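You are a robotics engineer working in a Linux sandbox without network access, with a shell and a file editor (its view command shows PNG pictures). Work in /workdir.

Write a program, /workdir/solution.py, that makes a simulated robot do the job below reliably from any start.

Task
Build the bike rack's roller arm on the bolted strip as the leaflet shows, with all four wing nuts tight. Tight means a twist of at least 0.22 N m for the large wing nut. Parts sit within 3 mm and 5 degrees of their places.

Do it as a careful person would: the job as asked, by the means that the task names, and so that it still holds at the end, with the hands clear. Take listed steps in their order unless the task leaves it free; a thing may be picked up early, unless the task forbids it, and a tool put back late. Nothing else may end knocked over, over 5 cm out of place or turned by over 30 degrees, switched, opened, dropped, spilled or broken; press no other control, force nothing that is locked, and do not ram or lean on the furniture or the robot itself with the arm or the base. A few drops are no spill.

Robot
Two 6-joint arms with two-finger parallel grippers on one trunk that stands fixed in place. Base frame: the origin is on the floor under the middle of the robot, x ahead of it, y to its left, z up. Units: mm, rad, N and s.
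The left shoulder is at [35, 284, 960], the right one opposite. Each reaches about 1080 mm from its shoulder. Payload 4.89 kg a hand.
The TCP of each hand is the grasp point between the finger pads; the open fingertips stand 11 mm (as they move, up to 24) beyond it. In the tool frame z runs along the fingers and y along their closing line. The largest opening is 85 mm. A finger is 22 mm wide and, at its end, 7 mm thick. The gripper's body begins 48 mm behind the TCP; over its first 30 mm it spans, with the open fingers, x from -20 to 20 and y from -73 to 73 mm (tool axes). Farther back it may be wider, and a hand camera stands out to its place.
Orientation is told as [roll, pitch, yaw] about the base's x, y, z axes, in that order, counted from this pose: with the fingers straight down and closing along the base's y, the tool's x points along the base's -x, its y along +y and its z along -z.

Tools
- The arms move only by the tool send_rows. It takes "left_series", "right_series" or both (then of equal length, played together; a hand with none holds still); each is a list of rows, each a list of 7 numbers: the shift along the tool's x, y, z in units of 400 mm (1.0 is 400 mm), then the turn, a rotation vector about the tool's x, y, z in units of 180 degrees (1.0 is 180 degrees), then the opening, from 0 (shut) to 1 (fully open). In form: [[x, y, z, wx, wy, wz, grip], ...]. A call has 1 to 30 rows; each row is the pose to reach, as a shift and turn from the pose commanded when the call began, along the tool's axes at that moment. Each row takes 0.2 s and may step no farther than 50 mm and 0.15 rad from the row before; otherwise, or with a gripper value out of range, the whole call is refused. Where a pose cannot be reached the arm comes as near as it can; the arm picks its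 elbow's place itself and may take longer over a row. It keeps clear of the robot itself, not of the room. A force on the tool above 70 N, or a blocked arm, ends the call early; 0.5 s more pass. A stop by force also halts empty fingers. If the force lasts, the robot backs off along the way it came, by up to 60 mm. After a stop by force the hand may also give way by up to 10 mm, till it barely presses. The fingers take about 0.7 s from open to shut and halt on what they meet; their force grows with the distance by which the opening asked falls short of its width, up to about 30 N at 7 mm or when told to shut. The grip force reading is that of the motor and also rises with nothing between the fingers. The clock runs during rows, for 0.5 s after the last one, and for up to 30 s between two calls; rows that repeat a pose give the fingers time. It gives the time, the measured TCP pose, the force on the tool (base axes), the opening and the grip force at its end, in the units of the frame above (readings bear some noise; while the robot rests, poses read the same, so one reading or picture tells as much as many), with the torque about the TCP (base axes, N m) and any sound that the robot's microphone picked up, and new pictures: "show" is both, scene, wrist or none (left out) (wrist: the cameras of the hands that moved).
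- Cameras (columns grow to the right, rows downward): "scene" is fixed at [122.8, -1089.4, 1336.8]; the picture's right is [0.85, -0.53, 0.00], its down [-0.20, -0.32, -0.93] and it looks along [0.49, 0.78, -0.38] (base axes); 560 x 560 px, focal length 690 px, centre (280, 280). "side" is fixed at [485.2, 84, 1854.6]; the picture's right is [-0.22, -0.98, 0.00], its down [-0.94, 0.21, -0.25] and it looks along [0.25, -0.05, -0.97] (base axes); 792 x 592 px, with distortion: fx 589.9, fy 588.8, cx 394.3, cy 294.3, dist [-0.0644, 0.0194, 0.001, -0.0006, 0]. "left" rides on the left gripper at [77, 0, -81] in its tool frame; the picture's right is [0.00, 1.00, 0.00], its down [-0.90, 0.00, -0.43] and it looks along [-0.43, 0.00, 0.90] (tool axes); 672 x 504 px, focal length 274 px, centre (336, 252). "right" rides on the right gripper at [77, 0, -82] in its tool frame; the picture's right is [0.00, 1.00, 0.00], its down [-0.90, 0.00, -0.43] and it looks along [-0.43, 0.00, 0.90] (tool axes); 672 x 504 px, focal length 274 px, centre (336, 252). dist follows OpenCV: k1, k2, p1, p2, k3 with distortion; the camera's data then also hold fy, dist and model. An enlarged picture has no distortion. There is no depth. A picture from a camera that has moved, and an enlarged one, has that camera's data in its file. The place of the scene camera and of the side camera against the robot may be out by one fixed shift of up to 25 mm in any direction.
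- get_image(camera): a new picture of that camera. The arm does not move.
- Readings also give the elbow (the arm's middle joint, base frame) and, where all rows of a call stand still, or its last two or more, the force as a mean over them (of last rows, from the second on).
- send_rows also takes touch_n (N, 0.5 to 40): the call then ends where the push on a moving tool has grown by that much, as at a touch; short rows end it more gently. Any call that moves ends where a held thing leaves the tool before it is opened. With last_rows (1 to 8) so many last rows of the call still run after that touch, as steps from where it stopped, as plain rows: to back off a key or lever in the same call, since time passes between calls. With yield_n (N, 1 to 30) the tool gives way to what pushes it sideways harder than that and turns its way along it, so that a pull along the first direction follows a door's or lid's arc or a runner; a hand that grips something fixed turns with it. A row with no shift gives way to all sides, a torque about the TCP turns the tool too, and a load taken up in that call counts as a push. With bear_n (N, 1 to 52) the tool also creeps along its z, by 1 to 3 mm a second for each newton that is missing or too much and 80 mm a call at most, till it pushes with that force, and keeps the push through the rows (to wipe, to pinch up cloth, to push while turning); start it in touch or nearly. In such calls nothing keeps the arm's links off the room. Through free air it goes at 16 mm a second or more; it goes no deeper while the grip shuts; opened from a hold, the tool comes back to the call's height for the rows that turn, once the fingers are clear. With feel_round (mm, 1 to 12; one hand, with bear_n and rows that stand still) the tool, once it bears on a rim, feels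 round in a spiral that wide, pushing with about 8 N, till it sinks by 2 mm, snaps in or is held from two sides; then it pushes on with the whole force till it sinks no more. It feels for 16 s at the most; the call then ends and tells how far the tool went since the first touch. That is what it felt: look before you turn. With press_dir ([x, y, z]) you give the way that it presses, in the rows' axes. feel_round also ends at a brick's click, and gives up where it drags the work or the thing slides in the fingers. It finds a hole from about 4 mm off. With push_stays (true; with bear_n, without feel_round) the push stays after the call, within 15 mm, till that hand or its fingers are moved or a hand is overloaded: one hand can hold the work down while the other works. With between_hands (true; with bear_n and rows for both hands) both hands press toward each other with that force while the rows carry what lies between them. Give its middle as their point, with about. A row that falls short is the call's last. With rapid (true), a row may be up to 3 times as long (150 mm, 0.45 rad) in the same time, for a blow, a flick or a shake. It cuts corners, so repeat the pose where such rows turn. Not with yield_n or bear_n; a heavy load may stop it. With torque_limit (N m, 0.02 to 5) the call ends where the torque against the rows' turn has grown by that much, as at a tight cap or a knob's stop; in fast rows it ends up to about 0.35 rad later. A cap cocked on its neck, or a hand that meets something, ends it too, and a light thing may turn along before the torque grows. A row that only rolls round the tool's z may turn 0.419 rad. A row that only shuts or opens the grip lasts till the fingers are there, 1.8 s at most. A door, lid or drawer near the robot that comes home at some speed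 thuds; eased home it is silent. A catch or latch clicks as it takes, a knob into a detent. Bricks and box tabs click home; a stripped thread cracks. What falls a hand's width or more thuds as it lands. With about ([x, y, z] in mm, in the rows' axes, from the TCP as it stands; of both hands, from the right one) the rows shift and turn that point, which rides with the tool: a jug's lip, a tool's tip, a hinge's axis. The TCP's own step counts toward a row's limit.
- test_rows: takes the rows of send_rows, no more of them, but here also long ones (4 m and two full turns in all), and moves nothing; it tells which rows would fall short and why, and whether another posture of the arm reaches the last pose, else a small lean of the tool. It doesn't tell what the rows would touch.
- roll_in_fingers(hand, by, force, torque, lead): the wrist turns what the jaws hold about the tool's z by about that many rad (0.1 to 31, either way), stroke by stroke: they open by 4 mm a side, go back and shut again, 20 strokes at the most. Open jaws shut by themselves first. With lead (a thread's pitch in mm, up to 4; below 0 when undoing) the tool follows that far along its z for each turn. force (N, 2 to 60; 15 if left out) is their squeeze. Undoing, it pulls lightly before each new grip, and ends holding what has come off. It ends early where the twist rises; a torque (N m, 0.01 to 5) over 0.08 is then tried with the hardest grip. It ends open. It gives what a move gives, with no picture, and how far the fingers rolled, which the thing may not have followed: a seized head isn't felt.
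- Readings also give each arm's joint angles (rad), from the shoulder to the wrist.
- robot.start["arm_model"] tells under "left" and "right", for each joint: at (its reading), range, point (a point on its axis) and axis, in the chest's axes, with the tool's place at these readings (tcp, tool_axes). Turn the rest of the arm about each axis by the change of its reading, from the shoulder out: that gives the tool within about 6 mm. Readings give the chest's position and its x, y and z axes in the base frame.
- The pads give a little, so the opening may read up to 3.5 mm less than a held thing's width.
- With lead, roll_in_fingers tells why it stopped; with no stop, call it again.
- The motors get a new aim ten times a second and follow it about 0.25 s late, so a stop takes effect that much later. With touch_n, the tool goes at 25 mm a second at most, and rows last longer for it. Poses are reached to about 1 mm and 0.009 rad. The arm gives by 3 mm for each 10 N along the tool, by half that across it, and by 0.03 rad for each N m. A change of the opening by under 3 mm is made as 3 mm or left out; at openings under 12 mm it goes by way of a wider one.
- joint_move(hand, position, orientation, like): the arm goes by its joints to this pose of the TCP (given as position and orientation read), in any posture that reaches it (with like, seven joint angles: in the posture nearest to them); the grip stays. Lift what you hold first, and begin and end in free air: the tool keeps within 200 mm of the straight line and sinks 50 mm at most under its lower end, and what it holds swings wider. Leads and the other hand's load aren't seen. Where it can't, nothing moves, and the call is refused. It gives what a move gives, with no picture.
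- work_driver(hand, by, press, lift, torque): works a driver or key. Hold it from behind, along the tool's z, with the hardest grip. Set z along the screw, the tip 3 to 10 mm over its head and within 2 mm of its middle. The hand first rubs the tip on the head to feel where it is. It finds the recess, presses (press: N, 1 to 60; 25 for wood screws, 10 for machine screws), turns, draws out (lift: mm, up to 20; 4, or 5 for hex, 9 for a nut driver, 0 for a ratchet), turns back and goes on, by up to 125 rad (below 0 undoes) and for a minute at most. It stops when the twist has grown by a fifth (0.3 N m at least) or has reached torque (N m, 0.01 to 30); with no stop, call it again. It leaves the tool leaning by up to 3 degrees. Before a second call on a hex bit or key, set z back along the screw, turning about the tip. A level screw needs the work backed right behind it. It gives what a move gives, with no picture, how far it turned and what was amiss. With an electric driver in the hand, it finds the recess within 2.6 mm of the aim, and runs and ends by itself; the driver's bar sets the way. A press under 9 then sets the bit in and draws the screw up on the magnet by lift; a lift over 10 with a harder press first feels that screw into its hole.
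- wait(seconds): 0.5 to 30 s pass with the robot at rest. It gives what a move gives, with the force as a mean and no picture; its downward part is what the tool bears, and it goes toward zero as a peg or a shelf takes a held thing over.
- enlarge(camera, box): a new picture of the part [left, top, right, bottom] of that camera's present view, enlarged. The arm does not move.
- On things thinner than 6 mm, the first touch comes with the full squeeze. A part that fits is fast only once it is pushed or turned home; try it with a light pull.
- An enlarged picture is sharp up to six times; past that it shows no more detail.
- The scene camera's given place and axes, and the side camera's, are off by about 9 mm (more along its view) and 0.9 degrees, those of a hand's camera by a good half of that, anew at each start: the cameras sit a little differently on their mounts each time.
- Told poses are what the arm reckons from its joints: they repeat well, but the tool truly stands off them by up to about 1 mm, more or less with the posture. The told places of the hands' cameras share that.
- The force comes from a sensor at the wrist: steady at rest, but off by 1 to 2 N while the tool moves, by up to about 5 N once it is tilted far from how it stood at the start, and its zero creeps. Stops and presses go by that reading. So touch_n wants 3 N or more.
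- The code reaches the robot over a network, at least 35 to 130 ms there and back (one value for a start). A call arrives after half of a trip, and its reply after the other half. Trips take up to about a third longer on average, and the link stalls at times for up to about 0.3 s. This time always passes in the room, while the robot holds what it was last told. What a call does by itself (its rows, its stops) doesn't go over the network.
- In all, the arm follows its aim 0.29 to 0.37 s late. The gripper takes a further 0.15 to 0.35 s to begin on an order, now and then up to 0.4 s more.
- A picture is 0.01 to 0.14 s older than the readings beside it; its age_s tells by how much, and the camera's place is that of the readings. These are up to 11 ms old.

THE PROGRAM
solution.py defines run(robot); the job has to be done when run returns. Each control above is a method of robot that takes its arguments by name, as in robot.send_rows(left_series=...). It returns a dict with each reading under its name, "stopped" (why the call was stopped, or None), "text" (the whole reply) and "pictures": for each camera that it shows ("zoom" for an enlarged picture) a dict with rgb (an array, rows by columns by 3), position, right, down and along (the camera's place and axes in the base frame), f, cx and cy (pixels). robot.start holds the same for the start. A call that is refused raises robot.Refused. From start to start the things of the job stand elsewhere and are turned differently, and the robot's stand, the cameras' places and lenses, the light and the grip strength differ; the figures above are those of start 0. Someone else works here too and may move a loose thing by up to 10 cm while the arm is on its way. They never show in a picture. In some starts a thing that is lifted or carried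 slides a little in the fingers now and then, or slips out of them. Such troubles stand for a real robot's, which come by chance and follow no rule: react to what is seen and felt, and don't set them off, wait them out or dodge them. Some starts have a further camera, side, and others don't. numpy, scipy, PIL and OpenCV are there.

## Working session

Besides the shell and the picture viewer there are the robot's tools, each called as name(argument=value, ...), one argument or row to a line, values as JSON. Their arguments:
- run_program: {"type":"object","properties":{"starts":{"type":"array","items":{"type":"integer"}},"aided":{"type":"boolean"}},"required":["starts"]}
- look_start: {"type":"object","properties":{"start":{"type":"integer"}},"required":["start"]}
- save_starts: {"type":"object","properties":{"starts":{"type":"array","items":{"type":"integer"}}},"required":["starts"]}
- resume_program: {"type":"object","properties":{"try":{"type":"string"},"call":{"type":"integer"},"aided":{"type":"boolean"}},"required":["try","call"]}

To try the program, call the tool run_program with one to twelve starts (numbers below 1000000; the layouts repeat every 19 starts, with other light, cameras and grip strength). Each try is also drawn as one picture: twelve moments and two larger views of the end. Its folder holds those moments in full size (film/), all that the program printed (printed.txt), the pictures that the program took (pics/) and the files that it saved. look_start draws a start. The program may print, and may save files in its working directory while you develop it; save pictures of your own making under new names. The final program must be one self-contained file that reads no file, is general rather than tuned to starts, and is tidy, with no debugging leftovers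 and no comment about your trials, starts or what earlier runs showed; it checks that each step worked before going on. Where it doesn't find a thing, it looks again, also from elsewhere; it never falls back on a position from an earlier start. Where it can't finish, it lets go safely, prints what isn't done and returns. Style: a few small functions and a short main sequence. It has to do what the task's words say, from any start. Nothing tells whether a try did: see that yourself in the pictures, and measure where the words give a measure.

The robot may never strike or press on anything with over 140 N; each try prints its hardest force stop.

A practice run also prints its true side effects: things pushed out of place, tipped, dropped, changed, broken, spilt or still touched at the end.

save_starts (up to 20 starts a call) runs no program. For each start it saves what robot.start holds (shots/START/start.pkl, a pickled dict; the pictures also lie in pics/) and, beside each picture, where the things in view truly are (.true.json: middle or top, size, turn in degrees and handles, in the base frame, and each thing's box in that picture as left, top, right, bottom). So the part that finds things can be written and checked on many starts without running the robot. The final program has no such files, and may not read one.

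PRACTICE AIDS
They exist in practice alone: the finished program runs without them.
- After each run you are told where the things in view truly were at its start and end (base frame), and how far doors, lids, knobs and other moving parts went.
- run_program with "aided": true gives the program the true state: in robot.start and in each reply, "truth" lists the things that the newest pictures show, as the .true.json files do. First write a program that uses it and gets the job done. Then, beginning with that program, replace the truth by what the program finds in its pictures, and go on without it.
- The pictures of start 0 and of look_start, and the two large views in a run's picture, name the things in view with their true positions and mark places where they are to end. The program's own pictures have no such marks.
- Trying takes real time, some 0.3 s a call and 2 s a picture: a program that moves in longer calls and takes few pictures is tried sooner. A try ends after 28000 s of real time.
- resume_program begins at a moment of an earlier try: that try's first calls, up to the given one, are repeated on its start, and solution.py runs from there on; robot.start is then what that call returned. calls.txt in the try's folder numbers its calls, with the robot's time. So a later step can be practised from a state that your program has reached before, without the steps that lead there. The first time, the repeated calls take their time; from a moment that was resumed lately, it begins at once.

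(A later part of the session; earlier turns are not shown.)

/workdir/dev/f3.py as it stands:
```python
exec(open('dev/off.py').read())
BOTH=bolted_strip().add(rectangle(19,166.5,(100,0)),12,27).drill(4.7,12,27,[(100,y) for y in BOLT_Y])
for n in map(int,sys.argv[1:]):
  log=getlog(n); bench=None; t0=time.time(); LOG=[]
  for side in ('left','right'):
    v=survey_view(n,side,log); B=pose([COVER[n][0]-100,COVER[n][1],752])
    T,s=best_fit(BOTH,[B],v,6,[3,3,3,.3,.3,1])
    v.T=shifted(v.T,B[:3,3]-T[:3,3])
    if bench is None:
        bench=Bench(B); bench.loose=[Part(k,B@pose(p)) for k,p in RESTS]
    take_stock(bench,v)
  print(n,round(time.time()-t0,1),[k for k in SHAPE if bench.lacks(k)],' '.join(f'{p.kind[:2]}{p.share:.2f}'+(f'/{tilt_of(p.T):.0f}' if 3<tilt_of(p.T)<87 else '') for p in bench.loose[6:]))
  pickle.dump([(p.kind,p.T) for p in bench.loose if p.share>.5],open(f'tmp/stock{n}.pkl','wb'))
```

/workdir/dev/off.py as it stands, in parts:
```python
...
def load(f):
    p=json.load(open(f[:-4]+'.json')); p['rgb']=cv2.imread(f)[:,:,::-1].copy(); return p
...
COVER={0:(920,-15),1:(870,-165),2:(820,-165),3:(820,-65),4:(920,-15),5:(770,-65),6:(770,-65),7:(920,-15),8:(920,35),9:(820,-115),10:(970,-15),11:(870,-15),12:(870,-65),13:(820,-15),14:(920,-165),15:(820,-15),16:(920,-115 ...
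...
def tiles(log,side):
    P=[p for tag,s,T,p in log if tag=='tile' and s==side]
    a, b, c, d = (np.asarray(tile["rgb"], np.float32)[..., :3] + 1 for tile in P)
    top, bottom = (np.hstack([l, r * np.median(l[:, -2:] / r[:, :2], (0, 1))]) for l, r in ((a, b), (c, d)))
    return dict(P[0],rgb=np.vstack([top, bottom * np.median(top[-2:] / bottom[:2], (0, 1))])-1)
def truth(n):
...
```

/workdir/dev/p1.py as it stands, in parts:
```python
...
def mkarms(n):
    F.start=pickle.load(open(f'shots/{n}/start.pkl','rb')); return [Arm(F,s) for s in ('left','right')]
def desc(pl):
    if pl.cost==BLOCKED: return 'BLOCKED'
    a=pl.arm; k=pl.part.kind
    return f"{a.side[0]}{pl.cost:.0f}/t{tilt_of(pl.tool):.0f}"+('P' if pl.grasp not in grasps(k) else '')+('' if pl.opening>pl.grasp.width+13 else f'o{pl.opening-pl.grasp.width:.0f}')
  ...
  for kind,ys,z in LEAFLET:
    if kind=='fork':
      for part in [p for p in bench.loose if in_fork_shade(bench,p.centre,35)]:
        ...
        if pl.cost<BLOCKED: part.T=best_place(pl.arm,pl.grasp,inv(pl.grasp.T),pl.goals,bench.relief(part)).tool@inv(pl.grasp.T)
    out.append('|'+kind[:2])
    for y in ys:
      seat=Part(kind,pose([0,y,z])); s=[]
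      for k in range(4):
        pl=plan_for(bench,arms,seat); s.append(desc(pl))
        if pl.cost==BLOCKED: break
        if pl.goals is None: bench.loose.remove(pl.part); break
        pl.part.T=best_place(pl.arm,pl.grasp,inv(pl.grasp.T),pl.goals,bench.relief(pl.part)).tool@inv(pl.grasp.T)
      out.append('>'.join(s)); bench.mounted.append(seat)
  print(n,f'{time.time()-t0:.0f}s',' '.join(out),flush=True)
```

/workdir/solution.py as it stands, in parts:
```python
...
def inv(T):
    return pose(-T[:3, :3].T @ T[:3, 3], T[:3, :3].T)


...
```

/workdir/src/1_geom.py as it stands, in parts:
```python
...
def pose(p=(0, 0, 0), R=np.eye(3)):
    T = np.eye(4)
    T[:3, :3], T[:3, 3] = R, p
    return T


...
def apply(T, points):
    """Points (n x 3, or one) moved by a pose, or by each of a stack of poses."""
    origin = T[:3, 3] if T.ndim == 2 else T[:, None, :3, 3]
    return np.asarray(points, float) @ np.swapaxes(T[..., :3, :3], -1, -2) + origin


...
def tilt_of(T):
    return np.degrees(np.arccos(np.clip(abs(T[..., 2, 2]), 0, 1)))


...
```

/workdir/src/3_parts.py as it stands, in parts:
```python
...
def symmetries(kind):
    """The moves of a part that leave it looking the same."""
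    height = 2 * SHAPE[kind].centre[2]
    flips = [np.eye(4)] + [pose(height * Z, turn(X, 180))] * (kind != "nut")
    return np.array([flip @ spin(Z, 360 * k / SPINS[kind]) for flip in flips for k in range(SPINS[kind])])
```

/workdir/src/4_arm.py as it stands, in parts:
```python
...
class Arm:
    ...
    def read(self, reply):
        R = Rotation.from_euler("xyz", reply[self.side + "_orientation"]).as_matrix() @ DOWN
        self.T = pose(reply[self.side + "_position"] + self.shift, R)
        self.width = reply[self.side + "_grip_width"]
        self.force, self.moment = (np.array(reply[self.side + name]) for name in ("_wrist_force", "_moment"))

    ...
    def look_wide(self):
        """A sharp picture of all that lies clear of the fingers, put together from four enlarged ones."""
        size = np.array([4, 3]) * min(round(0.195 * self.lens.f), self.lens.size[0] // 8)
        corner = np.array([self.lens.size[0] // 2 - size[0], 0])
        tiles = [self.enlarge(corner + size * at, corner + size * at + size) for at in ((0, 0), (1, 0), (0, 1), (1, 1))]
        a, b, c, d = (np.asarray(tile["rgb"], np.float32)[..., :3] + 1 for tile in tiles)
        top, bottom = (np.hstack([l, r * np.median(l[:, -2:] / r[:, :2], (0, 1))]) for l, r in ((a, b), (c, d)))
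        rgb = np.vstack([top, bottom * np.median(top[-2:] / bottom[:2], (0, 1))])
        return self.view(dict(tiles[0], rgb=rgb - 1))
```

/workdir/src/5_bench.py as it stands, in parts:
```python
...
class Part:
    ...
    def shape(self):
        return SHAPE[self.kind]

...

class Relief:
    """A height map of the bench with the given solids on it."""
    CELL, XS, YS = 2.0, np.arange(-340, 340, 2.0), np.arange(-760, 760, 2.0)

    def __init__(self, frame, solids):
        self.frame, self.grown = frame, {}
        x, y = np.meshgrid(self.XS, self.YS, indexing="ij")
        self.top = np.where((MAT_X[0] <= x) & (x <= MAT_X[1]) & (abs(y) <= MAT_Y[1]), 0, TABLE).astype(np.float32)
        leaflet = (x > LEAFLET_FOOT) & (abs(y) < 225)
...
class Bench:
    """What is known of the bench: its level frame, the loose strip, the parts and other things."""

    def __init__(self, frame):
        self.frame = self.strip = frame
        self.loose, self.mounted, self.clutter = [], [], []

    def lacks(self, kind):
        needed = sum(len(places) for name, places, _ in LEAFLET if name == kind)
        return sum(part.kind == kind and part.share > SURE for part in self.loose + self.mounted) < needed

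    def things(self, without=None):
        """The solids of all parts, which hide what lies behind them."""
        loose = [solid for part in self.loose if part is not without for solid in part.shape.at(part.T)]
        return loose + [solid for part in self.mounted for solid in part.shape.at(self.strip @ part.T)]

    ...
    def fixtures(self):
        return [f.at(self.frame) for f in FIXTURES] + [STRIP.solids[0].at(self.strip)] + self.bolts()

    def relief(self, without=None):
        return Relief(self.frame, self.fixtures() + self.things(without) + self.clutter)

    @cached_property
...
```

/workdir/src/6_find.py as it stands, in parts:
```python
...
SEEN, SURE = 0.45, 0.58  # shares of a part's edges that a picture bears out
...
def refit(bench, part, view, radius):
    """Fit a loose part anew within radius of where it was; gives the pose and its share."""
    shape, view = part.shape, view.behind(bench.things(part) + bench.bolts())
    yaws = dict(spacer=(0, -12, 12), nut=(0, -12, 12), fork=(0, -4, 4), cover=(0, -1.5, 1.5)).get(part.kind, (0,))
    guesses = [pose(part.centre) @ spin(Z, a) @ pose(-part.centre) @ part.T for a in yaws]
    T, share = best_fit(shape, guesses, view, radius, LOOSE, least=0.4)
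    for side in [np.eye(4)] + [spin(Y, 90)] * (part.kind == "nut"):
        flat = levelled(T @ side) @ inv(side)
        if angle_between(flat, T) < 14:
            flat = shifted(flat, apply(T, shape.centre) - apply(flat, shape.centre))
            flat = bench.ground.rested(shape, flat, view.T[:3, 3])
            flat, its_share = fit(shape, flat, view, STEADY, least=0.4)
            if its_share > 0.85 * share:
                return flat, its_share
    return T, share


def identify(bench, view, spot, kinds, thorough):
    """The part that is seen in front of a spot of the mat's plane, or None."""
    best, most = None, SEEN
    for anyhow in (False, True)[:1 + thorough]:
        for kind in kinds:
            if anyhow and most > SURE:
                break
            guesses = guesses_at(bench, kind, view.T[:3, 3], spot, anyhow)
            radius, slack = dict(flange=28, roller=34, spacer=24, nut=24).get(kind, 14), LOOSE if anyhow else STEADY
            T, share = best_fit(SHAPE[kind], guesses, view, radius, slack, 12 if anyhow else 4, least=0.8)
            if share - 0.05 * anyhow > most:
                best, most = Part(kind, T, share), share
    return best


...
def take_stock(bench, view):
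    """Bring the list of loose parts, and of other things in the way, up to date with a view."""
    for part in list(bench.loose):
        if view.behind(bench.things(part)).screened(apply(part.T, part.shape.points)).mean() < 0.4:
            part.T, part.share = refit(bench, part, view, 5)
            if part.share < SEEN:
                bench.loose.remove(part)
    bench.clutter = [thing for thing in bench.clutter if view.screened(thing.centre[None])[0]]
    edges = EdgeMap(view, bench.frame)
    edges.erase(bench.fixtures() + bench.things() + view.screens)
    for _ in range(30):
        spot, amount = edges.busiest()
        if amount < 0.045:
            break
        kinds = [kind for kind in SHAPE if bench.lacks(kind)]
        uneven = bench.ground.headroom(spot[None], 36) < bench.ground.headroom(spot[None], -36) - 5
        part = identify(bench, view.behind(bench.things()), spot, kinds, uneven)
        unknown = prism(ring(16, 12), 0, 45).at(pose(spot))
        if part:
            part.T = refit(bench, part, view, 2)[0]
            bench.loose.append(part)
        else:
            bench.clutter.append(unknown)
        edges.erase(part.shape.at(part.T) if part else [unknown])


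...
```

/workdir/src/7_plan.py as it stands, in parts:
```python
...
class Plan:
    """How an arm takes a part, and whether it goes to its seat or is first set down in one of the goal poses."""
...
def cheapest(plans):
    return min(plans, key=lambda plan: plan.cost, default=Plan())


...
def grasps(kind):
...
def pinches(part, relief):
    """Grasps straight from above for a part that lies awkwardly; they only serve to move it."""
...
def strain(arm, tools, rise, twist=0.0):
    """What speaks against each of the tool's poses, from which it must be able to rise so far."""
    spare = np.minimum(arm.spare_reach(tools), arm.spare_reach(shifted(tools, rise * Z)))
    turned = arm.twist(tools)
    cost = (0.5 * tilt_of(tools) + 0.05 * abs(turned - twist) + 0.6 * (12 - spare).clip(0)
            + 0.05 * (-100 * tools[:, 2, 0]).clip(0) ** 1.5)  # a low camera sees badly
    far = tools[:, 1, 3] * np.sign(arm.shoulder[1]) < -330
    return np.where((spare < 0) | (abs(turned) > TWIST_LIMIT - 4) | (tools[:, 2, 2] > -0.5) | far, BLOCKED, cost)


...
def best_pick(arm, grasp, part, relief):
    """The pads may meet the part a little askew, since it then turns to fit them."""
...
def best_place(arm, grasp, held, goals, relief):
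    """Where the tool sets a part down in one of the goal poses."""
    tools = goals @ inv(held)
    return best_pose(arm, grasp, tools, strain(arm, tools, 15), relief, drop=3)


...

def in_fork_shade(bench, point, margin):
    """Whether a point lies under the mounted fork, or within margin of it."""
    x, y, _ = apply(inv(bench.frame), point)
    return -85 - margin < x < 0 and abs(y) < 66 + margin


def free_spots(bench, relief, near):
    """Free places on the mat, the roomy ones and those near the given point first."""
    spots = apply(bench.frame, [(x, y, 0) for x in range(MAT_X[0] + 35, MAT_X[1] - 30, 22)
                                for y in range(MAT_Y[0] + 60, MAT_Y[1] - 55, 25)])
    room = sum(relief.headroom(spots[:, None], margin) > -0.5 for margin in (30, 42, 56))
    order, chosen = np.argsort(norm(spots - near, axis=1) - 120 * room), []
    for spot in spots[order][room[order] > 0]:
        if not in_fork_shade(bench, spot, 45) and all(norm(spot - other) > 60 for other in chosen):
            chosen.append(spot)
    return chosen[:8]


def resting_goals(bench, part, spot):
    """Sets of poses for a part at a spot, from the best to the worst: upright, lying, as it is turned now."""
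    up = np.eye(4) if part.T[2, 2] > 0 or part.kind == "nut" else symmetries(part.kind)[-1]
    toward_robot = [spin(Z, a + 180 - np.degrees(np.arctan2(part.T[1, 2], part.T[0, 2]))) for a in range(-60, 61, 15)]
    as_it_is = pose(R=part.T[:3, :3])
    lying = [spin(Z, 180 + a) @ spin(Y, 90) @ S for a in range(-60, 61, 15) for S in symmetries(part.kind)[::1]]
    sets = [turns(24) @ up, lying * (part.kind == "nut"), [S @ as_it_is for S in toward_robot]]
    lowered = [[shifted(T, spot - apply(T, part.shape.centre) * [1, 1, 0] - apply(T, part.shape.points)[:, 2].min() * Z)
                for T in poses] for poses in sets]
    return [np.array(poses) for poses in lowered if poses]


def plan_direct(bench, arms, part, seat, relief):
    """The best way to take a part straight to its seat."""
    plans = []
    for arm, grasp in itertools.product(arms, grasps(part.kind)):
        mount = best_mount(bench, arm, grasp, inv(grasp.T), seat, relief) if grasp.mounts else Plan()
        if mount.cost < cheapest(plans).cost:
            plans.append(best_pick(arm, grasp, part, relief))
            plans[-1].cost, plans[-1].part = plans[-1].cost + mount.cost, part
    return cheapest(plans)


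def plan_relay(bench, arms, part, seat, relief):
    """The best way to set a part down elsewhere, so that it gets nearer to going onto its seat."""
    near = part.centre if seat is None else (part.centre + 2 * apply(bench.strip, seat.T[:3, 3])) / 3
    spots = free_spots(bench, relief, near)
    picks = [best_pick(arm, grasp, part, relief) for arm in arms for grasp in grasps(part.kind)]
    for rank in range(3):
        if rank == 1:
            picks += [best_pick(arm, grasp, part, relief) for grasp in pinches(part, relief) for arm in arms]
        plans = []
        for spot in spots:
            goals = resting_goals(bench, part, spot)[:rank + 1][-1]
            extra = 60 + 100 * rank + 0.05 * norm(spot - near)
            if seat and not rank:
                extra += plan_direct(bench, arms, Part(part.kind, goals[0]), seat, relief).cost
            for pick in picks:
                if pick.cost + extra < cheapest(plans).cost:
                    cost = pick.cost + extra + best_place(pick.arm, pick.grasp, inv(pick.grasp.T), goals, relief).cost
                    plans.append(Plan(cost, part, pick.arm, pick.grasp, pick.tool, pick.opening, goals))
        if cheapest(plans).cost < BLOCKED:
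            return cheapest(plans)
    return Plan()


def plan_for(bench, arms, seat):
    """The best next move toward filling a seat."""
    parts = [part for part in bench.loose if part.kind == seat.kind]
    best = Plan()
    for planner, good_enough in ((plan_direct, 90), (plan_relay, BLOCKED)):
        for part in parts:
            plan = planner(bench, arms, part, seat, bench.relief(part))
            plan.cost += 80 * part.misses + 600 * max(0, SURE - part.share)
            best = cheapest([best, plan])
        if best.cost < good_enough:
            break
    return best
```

```bash
cd /workdir; kill -- -$(cat /tmp/bash_jobs.1000/33a306dc5b0a/pid); sed -i 's/rgb=rgb - 1))/rgb=rgb))/' src/4_arm.py; sed -i 's/(0, 1))\])-1)/(0, 1))]))/' dev/off.py
export OMP_NUM_THREADS=1; (timeout 200 python3 dev/f3.py 0 1 2 3 4 5 7 8 > tmp/a.txt & timeout 200 python3 dev/f3.py 9 10 11 13 14 15 17 18 > tmp/b.txt; wait); cat tmp/a.txt tmp/b.txt; timeout 100 python3 dev/p1.py 5
```

```text
0 5.4 [] ro0.77 ro0.84 fl0.68 fl0.76/26 fl0.70 fl0.78 nu0.65 nu0.63 nu0.69 nu0.79 sp0.84 sp0.83 sp0.77 sp0.84
1 6.2 [] ro0.78 ro0.78 fl0.68 fl0.76 fl0.65 fl0.80 nu0.66 nu0.68 nu0.64 sp0.86 sp0.85 sp0.81 nu0.81 sp0.78
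2 12.5 ['nut'] ro0.79 ro0.83 fl0.68 fl0.74 fl0.78 fl0.76 nu0.66 nu0.69 nu0.65 sp0.79 sp0.83 sp0.85/4 nu0.55 sp0.82
3 5.2 ['flange'] ro0.82 ro0.62 fl0.58/5 fl0.64 fl0.65 fl0.74 nu0.66 nu0.82 nu0.65/84 nu0.79 sp0.85 sp0.83 sp0.85 sp0.80
4 5.4 [] ro0.86 ro0.77 fl0.66 fl0.64 fl0.62 fl0.70 nu0.61 nu0.66 nu0.89 nu0.66 sp0.81 sp0.78/28 sp0.79 sp0.87
5 5.3 [] ro0.83 ro0.78 fl0.70 fl0.69/12 fl0.75 fl0.73 nu0.61 nu0.73 nu0.77 nu0.66 sp0.75 sp0.84 sp0.79 sp0.82
7 10.4 [] ro0.82 ro0.74 fl0.65 fl0.71/22 fl0.68/3 fl0.70 nu0.60 nu0.69 nu0.64/83 sp0.86 sp0.78 sp0.83 nu0.59 sp0.80
8 10.9 ['nut'] ro0.78 ro0.62 fl0.67 fl0.67/8 fl0.77 fl0.74 nu0.67 nu0.63 nu0.73 sp0.87 sp0.88/4 sp0.84 sp0.90 nu0.54
9 6.3 [] ro0.80 ro0.68 fl0.66 fl0.69 fl0.71 fl0.74 nu0.67 nu0.61 nu0.79 nu0.76 sp0.82 sp0.78 sp0.63/29 sp0.87
10 12.4 ['nut'] ro0.83 ro0.78 fl0.71 fl0.64/8 fl0.78 fl0.65 nu0.63 nu0.72 sp0.77 sp0.86 sp0.81 nu0.56 nu0.62 sp0.83
11 12.5 ['nut'] ro0.74 ro0.61 fl0.68 fl0.69/12 fl0.71/28 fl0.64 nu0.73 nu0.80 nu0.61 sp0.88 sp0.81 sp0.82 nu0.52 sp0.81
13 16.8 ['nut'] ro0.85 ro0.65 fl0.70/29 fl0.60 fl0.66 fl0.72/12 nu0.65 nu0.65 nu0.73 sp0.85 sp0.85 sp0.84 sp0.80 nu0.57/28
14 6.2 [] ro0.92 ro0.83 fl0.75/21 fl0.72 fl0.75 fl0.63/10 sp0.48 nu0.77 nu0.70 nu0.61 sp0.85 sp0.83 sp0.81 nu0.64 sp0.59
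15 6.3 [] ro0.92 ro0.81 fl0.74 fl0.65 fl0.78 fl0.81 nu0.66 nu0.79 nu0.65 sp0.79 sp0.83 sp0.82 sp0.79 nu0.62
17 15.3 ['nut'] ro0.84 ro0.81 fl0.66 fl0.66/8 fl0.69 fl0.66/14 nu0.62/87 nu0.64 nu0.63/46 sp0.83 sp0.82 sp0.93 nu0.56 sp0.85
18 5.4 [] ro0.79 ro0.83 fl0.72 fl0.78/12 fl0.82 fl0.79 nu0.62 nu0.76 nu0.64 nu0.69 sp0.83 sp0.93 sp0.79 sp0.85
5 4s |fl l14/t1 l15/t1 |ro r0/t1 l1/t1 |fl l3/t2 r12/t4 |sp r9/t0 r9/t0 |fo l8/t0 |sp l2/t0 r2/t0 |co r21/t8 |wa r2/t1 r2/t0 r2/t1 r4/t0 |nu r134/t59>l1/t0 r137/t60>l2/t0 r147/t45>l2/t0 BLOCKED
```

```bash
cd /workdir; python3 - <<'E'
s=open('src/6_find.py').read()
s=s.replace("if its_share > 0.85 * share:","if its_share > 0.72 * share:")
s=s.replace('''            if anyhow and most > SURE:
                break
''','''            if anyhow and most > SURE and kind != best.kind:
                continue
''')
s=s.replace('''            part.T = refit(bench, part, view, 2)[0]
''','''            part.T, part.share = refit(bench, part, view, 2)
''')
open('src/6_find.py','w').write(s)
s=open('src/7_plan.py').read()
s=s.replace("cost = (0.5 * tilt_of(tools) +","cost = (0.25 * tilt_of(tools) + 0.008 * tilt_of(tools) ** 2 +")
open('src/7_plan.py','w').write(s)
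E
cat > dev/p2.py <<'E'
exec(open('dev/p1.py').read().split("if __name__")[0])
n=5; arms=mkarms(n); B=pose([COVER[n][0]-100,COVER[n][1],752]); bench=Bench(B)
bench.loose=[Part(k,T) for k,T in pickle.load(open(f'tmp/stock{n}.pkl','rb')) if k=='nut']
for part in bench.loose:
    rel=bench.relief(part); print(apply(inv(B),part.centre),part.T[:3,2],part.T[:3,0])
    print([round(best_pick(arms[1],g,part,rel).cost,0) for g in grasps('nut')])
    P=pinches(part,rel); print([(round(g.cost),round(g.width),round(best_pick(arms[1],g,part,rel).cost,0)) for g in P])
E
python3 dev/p2.py | sed 's/np.float64//g'
```

```text
[ -51.61 -106.84    7.83] [-0.22 -0.98  0.01] [ 0.   -0.01 -1.  ]
[inf, inf, inf, inf, inf, inf, inf, inf, inf, inf, inf, inf, inf, inf]
[(60, 40, inf), (60, 40, inf), (60, 40, inf), (60, 40, inf), (61, 35, (111.0)), (61, 35, (110.0)), (67, 35, (87.0)), (67, 35, (85.0)), (67, 34, inf), (67, 34, inf), (70, 40, inf), (70, 40, inf), (70, 40, inf), (70, 40, inf), (73, 37, inf), (73, 37, inf)]
[-125.74 -279.02    7.56] [-0.02 -1.    0.01] [-0.01 -0.01 -1.  ]
[inf, inf, inf, inf, inf, inf, inf, inf, inf, inf, (30.0), (62.0), (45.0), inf]
[(60, 40, (64.0)), (60, 40, (65.0)), (60, 40, (65.0)), (60, 40, (64.0)), (62, 34, (69.0)), (62, 34, (65.0)), (64, 40, (68.0)), (64, 40, (70.0)), (66, 34, (68.0)), (66, 34, (72.0)), (69, 34, (71.0)), (69, 34, (75.0)), (70, 40, (75.0)), (70, 40, (74.0)), (70, 40, (74.0)), (70, 40, (75.0))]
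[ -47.11 -277.24    7.83] [-0.46 -0.89  0.01] [ 0.   -0.01 -1.  ]
[inf, inf, inf, inf, inf, inf, inf, inf, inf, inf, (47.0), (76.0), (47.0), inf]
[(60, 40, (78.0)), (60, 40, (81.0)), (60, 40, (109.0)), (60, 40, (110.0)), (60, 35, (79.0)), (60, 35, (81.0)), (67, 34, (85.0)), (67, 34, (87.0)), (67, 35, (73.0)), (67, 35, (71.0)), (69, 40, (76.0)), (69, 40, (72.0)), (70, 40, (118.0)), (70, 40, (121.0)), (70, 40, (119.0)), (70, 40, (120.0))]
[  49.26 -280.18    8.11] [-0.99 -0.17 -0.01] [ 0.01 -0.   -1.  ]
[inf, inf, inf, inf, inf, inf, inf, inf, inf, inf, (36.0), (59.0), inf, inf]
[(60, 40, (61.0)), (60, 40, (68.0)), (60, 40, (61.0)), (60, 40, inf), (70, 40, (70.0)), (70, 40, inf), (70, 40, (71.0)), (70, 40, (78.0)), (75, 38, (76.0)), (75, 38, inf), (76, 40, (77.0)), (76, 40, (84.0)), (78, 40, (78.0)), (78, 40, inf), (78, 39, (80.0)), (78, 39, (85.0))]
```

```bash
cd /workdir; cat runs/009_start5/printed.txt | cut -c1-220; grep -h -i -o "stopped[^\"]\{0,200\}" runs/00[5-8]*/printed.txt | head; grep -h "left the" runs/*/printed.txt | cut -c1-330 | head -3
```

```text
[537.92 -81.12 751.18] -127.40787172723967 0.7321656234474345
down [537.6 -81.6 779. ] tw -59 w 29.6 F [-0.4  0.7 -0.5] M [-0.03 -0.06  0.03] 
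[537.61 -80.46 751.16] -127.20681542256357 0.7086517857099933
pre [ 0.62  0.72 27.85]
shut [537.6 -81.6 779. ] tw -59 w 16.7 F [-0.5  0.5 -0.2] M [-0.02 -0.11  0.02] 
bolt [ 668.44 -110.07  869.94] 0.7969578145135766
in hand [-1.76  0.12 27.93] 0.7810212757489593
[ 670.32 -110.02  897.86]
above [ 670.3 -109.9  899.2] tw 160 w 16.7 F [-1.   0.2 -0.7] M [ 0.   -0.15  0.02] 
touch [ 670.6 -110.2  896. ] tw 160 w 16.7 F [-0.6  0.7 -0.1] M [-0.08  0.04  0.04] stopped in row 8 (right hand): the force on the tool changed by as much as was asked; the commanded pose now lies on the row's line, as 
turn [ 670.8 -110.7  895.7] tw 54 w 16.7 F [-2.  -2.6  5.1] M [-0.01  0.05  0.04] 
turn [ 670.4 -109.3  895.3] tw -52 w 16.7 F [-1.1  2.6  4.5] M [-0.08 -0.05  0.05] 
turn [ 670.8 -109.8  894.9] tw -158 w 16.7 F [-1.3  2.8  4.3] M [-0.07 -0.06  0.04] 
pull [ 670.7 -109.8  895.4] tw -158 w 16.7 F [ 0.   0.6 -3.4] M [-0.06 -0.03  0.01] 
back [ 670.8 -109.5  894.8] tw -158 w 16.7 F [-2.   2.7  8. ] M [-0.11 -0.05  0.  ] 
regrip [ 670.8 -110.3  891.1] tw 22 w 16.7 F [-1.   1.3  0.3] M [ 0.09 -0.05  0.02] 
turn [ 671.2 -110.1  890.5] tw -158 w 16.7 F [-1.8  1.3  0.5] M [0.01 0.06 0.05] 
116.6
regrip [ 671.1 -109.8  890.7] tw 22 w 16.7 F [-0.8  0.4 -0.2] M [ 0.07 -0.05  0.02] 
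turn [ 670.8 -110.2  890.1] tw -158 w 16.7 F [-1.9  0.5 -0.1] M [0.06 0.05 0.05] 
125.0
regrip [ 670.8 -110.2  890.1] tw 22 w 16.7 F [-0.8  1.1  0. ] M [ 0.   -0.07 -0.01] 
turn [ 670.8 -110.1  889.5] tw -158 w 16.7 F [-1.2  0.1 -0.6] M [ 0.04 -0.09  0.05] 
133.6
regrip [ 670.6 -110.1  889.5] tw 22 w 16.7 F [-0.6  0.4  0.5] M [-0.06 -0.13  0.02] 
turn [ 671.  -110.1  888.9] tw -158 w 16.7 F [-2.   1.2  0.4] M [-0.04  0.03  0.05] 
142.0
[ 0.33 -1.13 -5.59] 0.6238418650333944
[ 0.42 -1.02 -6.41] 0.6696973870532107
[ 0.47 -0.97 -6.42] 0.6980479624031234
stopped in row 10 (right hand): the force on the tool changed by as much as was asked; the commanded pose now lies on the row's line, as far along as the tool got
stopped in row 10 (right hand): the force on the tool changed by as much as was asked; the commanded pose now lies on the row's line, as far along as 
stopped in row 10 (right hand): the force on the tool changed by as much as was asked; the commanded pose now lies on the row's line, as far along as 
stopped in row 5 (right hand): the held thing left the tool; the commanded pose is now the measured one
stopped', None), ('clock', 161.5), ('fingers rolled', 12.008), ('strokes', 5)]
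turn [ 670.2 -109.5  898.9] tw 13 w 16.0 F [-0.6  0.9 -0.6] M [-0.03 -0.01 -0.01] stopped in row 5 (right hand): the held thing left the tool; the commanded pose is now the measured one
```

```bash
cd /workdir; python3 - <<'E'
s=open('src/5_bench.py').read()
a=s.index('class Relief'); 
s=s[:a]+'''SEATS = [Part(kind, pose([0, y, z])) for kind, ys, z in LEAFLET for y in ys]  # in the strip's frame


'''+s[a:]
s=s.replace('''    def __init__(self, frame):
        self.frame = self.strip = frame
        self.loose, self.mounted, self.clutter = [], [], []

    def lacks(self, kind):
        needed = sum(len(places) for name, places, _ in LEAFLET if name == kind)
        return sum(part.kind == kind and part.share > SURE for part in self.loose + self.mounted) < needed
''','''    def __init__(self, frame, arms):
        self.frame, self.strip, self.arms = frame, frame, arms
        self.loose, self.mounted, self.clutter = [Part(kind, frame @ pose(p)) for kind, p in RESTS], [], []

    def lacks(self, kind):
        known = sum(part.kind == kind and part.share > SURE for part in self.loose + self.mounted)
        return known < sum(seat.kind == kind for seat in SEATS)
''')
s=s.replace('''    def relief(self, without=None):
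        return Relief(self.frame, self.fixtures() + self.things(without) + self.clutter)
''','''    def relief(self, without=None, finished=False):
        """The bench's heights as they are, or with the whole roller arm built."""
        to_come = [solid for seat in SEATS * finished for solid in seat.shape.at(self.strip @ seat.T)]
        return Relief(self.frame, self.fixtures() + self.things(without) + self.clutter + to_come)
''')
open('src/5_bench.py','w').write(s)

s=open('src/7_plan.py').read()
a=s.index('def in_fork_shade'); b=s.index('def free_spots')
s=s[:a]+s[b:]
s=s.replace('''def free_spots(bench, relief, near):
    """Free places on the mat, the roomy ones and those near the given point first."""
''','''def free_spots(bench, part, near):
    """Places on the mat that will stay free, the roomy ones and those near the given point first."""
    relief = bench.relief(part, finished=True)
''')
s=s.replace("if not in_fork_shade(bench, spot, 45) and all(","if all(")
s=s.replace("for margin in (30, 42, 56))","for margin in (32, 44, 58))")
s=s.replace("def resting_goals(bench, part, spot):","def resting_goals(part, spot):").replace("resting_goals(bench, part, spot)","resting_goals(part, spot)").replace("symmetries(part.kind)[::1]]","symmetries(\"nut\")]")
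s=s.replace("def plan_direct(bench, arms, part","def plan_direct(bench, part").replace("def plan_relay(bench, arms, part","def plan_relay(bench, part").replace("def plan_for(bench, arms, seat","def plan_for(bench, seat")
s=s.replace("plan_direct(bench, arms, ","plan_direct(bench, ").replace("planner(bench, arms, ","planner(bench, ").replace("product(arms,","product(bench.arms,").replace("for arm in arms","for arm in bench.arms")
s=s.replace('''    near = part.centre if seat is None else (part.centre + 2 * apply(bench.strip, seat.T[:3, 3])) / 3
    spots = free_spots(bench, relief, near)
''','''    near = (part.centre + 2 * apply(bench.strip, seat.T[:3, 3] if seat else np.zeros(3))) / 3
    spots = free_spots(bench, part, near)
''')
s=s.rstrip('\n')+'''


def plan_clearing(bench):
    """A move for a part that the growing roller arm would shut in; it has no part if there is none."""
    for part in bench.loose:
        x, y, _ = apply(inv(bench.frame), part.centre)
        if part.kind in ("spacer", "nut") and part.share > SURE and part.misses < 2 and abs(x + 20) < 110 and abs(y) < 215:
            relief = bench.relief(part, finished=True)
            later = cheapest(best_pick(arm, grasp, part, relief) for arm in bench.arms for grasp in grasps(part.kind))
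            if later.cost > 50 and (plan := plan_relay(bench, part, None, bench.relief(part))).part:
                return plan
    return Plan()


'''
open('src/7_plan.py','w').write(s)

s=open('dev/p1.py').read()
s=s.replace("bench=Bench(B)","bench=Bench(B,arms)").replace("plan_for(bench,arms,seat)","plan_for(bench,seat)")
a=s.index("    if kind=='fork':"); b=s.index("    out.append('|'")
s=s[:a]+'''    for k in range(4):
        if kind not in ('flange','fork'): break
        pl=plan_clearing(bench); part=pl.part
        if not part: break
        out.append('clear-'+part.kind+':'+desc(pl)); part.T=best_place(pl.arm,pl.grasp,inv(pl.grasp.T),pl.goals,bench.relief(part)).tool@inv(pl.grasp.T)
'''+s[b:]
open('dev/p1.py','w').write(s)
s=open('dev/f3.py').read()
s=s.replace("bench=Bench(B); bench.loose=[Part(k,B@pose(p)) for k,p in RESTS]","bench=Bench(B,[])")
open('dev/f3.py','w').write(s)
E
export OMP_NUM_THREADS=1; (timeout 250 python3 dev/f3.py 0 1 2 3 4 5 7 8 > tmp/a.txt & timeout 250 python3 dev/f3.py 9 10 11 13 14 15 17 18 > tmp/b.txt; wait); cat tmp/a.txt tmp/b.txt | grep -E "^(11|13|14|17|8|3) "; (timeout 250 python3 dev/p1.py 0 1 2 3 4 5 7 8 > tmp/a.txt & timeout 250 python3 dev/p1.py 9 10 11 13 14 15 17 18 > tmp/b.txt; wait); cat tmp/a.txt tmp/b.txt
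```

```text
3 7.4 [] ro0.75 ro0.62 fl0.61 fl0.64 fl0.81/19 fl0.74 nu0.65 nu0.82 nu0.70/84 nu0.79 sp0.85 sp0.83 sp0.85 sp0.80
8 13.2 ['nut'] ro0.78 ro0.76 fl0.68 fl0.67 fl0.77 fl0.74 nu0.67 nu0.63 nu0.73 sp0.87 sp0.85/4 sp0.84 sp0.90 nu0.54
11 22.1 ['nut'] ro0.75 ro0.61 fl0.69 fl0.67 fl0.71/28 fl0.64 nu0.73 nu0.80 nu0.61 sp0.87 sp0.80 sp0.82 nu0.53 sp0.80
13 25.0 ['flange', 'nut'] ro0.93/9 ro0.64 fl0.70/29 fl0.61 fl0.66 fl0.56 nu0.65 nu0.65 nu0.73 sp0.85 sp0.85 sp0.84 sp0.80 nu0.57/28
14 19.5 [] ro0.92 ro0.83 fl0.75/21 fl0.72 fl0.75 fl0.63 sp0.48 nu0.67 nu0.70 nu0.60 sp0.85 sp0.83 sp0.81 nu0.66 sp0.89/26
17 22.3 ['nut'] ro0.84 ro0.82 fl0.67 fl0.66 fl0.69 fl0.67/14 nu0.60 nu0.64 nu0.63/46 sp0.83 sp0.82 sp0.93 nu0.56 sp0.85
0 5s |fl l14/t0 l32/t15 |ro l1/t1 r9/t11 |fl l1/t0 l20/t14 |sp l9/t0 r9/t0 |fo l8/t0 |sp r2/t0 r2/t0 |co r45/t11o10 |wa r19/t15 r2/t0 r2/t1 r4/t1 |nu r154/t59>l2/t0 r155/t60>l2/t0 r158/t45>r5/t0 r291/t0P>r156/t45>r4/t0
1 4s |fl l14/t0 r14/t2 |ro r1/t1 r1/t1 |fl l1/t1 r1/t2 |sp r9/t0 r9/t1 |fo l19/t8 |sp r2/t0 r1/t0 |co r15/t4 |wa r2/t0 r2/t0 r2/t0 r3/t0 |nu r146/t60>l2/t0 r153/t59>r4/t0 r160/t45>r3/t0 r158/t46>r3/t0
2 3s clear-nut:r143/t60 |fl l14/t1 r14/t1 |ro l1/t1 r0/t1 |fl r1/t1 r1/t1 |sp r8/t0 r8/t0 |fo l7/t0 |sp r1/t0 r2/t4 |co r19/t8 |wa r2/t0 r2/t0 r3/t0 r4/t1 |nu l3/t0 r150/t60>l3/t0 r158/t46>r5/t0 r170/t44o10>r5/t0
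3 6s |fl l14/t1 r24/t19 |ro l1/t0 r1/t1 |fl l1/t1 r4/t1 |sp r9/t0 r9/t0 |fo l8/t0 |sp r2/t0 r2/t0 |co l14/t4 |wa r2/t0 r2/t0 r2/t0 r4/t0 |nu r148/t60>l2/t0 l158/t46>r1/t0 l159/t46>l1/t0 r302/t0P>r153/t60>r4/t0
4 5s |fl l14/t0 l36/t15 |ro l0/t1 r1/t1 |fl l27/t7o10 l301/t0P>r1/t0 |sp r9/t0 r9/t0 |fo l8/t0 |sp r2/t0 r18/t28 |co r44/t11o10 |wa r19/t15 r2/t1 r2/t1 r4/t0 |nu r151/t59>l2/t0 r153/t45>l2/t0 r148/t59>r5/t0 r291/t0P>r289/t0P>r288/t0P>r288/t0P
5 5s clear-nut:l317/t0Po10 clear-nut:r288/t0P |fl l14/t1 l14/t0 |ro r0/t1 l1/t1 |fl l1/t1 l3/t2 |sp r9/t0 r9/t0 |fo l8/t0 |sp l2/t0 r2/t0 |co r18/t8 |wa r2/t1 r2/t0 r2/t1 r4/t0 |nu r147/t59>l1/t0 r151/t60>l2/t0 r158/t45>l3/t0 r156/t45>r2/t0
7 4s |fl l14/t1 r16/t2 |ro l0/t0 r1/t0 |fl l1/t3 l18/t10 |sp r9/t0 r9/t1 |fo l8/t0 |sp r2/t0 r2/t0 |co r44/t11o10 |wa r19/t15 r2/t0 r2/t0 r4/t0 |nu r156/t45>l3/t0 r158/t46>r1/t0 r160/t45>r2/t0 r356/t0P>r157/t45>r4/t0
8 4s |fl l15/t1 l30/t15 |ro l1/t1 l18/t16 |fl l2/t0 r33/t16o10 |sp l10/t4 r9/t0 |fo l8/t0 |sp r17/t14 r2/t0 |co l25/t8 |wa r26/t15 r18/t15 r2/t1 r4/t0 |nu r149/t60>l3/t0 r155/t46>l3/t0 r160/t46>l2/t0 r160/t46>r4/t0
9 4s |fl l14/t0 r14/t2 |ro r0/t1 r0/t0 |fl l1/t2 r17/t13 |sp r9/t0 r9/t0 |fo l7/t0 |sp r2/t0 r16/t3 |co r15/t4 |wa r2/t0 r2/t0 r2/t0 r4/t0 |nu r147/t59>l2/t0 r151/t59>l2/t0 r155/t45>l3/t0 r160/t46>r5/t0
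10 7s |fl l14/t0 l48/t30 |ro l1/t1 r2/t1 |fl l1/t1 l39/t30 |sp r28/t15 r9/t0 |fo l27/t9 |sp r22/t15 r22/t15 |co r94/t43o10 |wa r40/t30 r19/t15 r3/t1 r4/t1 |nu r153/t60>l3/t0 r162/t44>l9/t0 r293/t0P>r151/t60>r5/t0 r292/t0P>r152/t60>r4/t0
11 7s |fl l14/t1 l30/t15 |ro l0/t1 l17/t15 |fl l16/t15 l21/t16 |sp l9/t0 r9/t0 |fo l8/t0 |sp r2/t0 r2/t0 |co r14/t3 |wa r5/t0 r2/t0 r2/t0 r4/t0 |nu l151/t58>l5/t0 r157/t46>l2/t0 r293/t0P>r288/t0P>l286/t0P>l286/t0P l304/t0Po10>l157/t45>r2/t0
13 6s |fl l14/t1 l15/t2 |ro l0/t0 r5/t9 |fl r1/t2 r16/t21 |sp r9/t0 r9/t2 |fo l8/t0 |sp r2/t0 r2/t0 |co l14/t3 |wa r2/t0 r2/t0 r2/t0 r4/t0 |nu r151/t60>l2/t0 r156/t46>l2/t0 r158/t46>l4/t0 l406/t0P>r402/t0P>r402/t0P>r402/t0P
14 16s |fl l14/t0 r14/t2 |ro r0/t0 r0/t1 |fl l1/t1 r16/t10 |sp r9/t0 r8/t0 |fo l40/t24 |sp r1/t0 r43/t12 |co r22/t7 |wa r2/t0 r2/t0 r2/t0 r3/t0 |nu r154/t60>l2/t0 r366/t0Po10>r153/t60>r5/t0 r432/t0P>r308/t0P>r176/t45o10>r1/t0 l440/t0P>r305/t0P>r151/t60>r5/t0
15 4s clear-nut:r308/t0Po10 clear-nut:l154/t45 |fl l14/t0 l15/t2 |ro r0/t1 r1/t0 |fl r1/t2 l2/t0 |sp r9/t0 r9/t0 |fo l8/t0 |sp r2/t0 r2/t0 |co r18/t8 |wa r2/t1 r2/t1 r4/t0 r4/t0 |nu r1/t0 r154/t45>l2/t0 r157/t45>l2/t0 r170/t46o10>l3/t0
17 8s |fl r14/t0 r16/t2 |ro r1/t1 r0/t1 |fl l3/t1 r9/t2 |sp r9/t0 r8/t0 |fo l40/t24 |sp r1/t0 r1/t2 |co r22/t7 |wa r2/t0 r2/t0 r2/t1 r3/t0 |nu r146/t60>l2/t0 r155/t46>r5/t0 r292/t0P>r162/t45>r5/t0 r346/t0P>r153/t60>r5/t0
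18 4s |fl l14/t1 r23/t12 |ro r1/t1 r1/t1 |fl l2/t1 r20/t16 |sp r8/t0 r9/t0 |fo l7/t0 |sp r1/t0 r2/t2 |co r19/t8 |wa r2/t0 r2/t0 r2/t1 r3/t0 |nu r155/t45>l2/t0 r155/t45>l3/t0 r157/t46>r4/t0 r290/t0P>r156/t45>r4/t0
```

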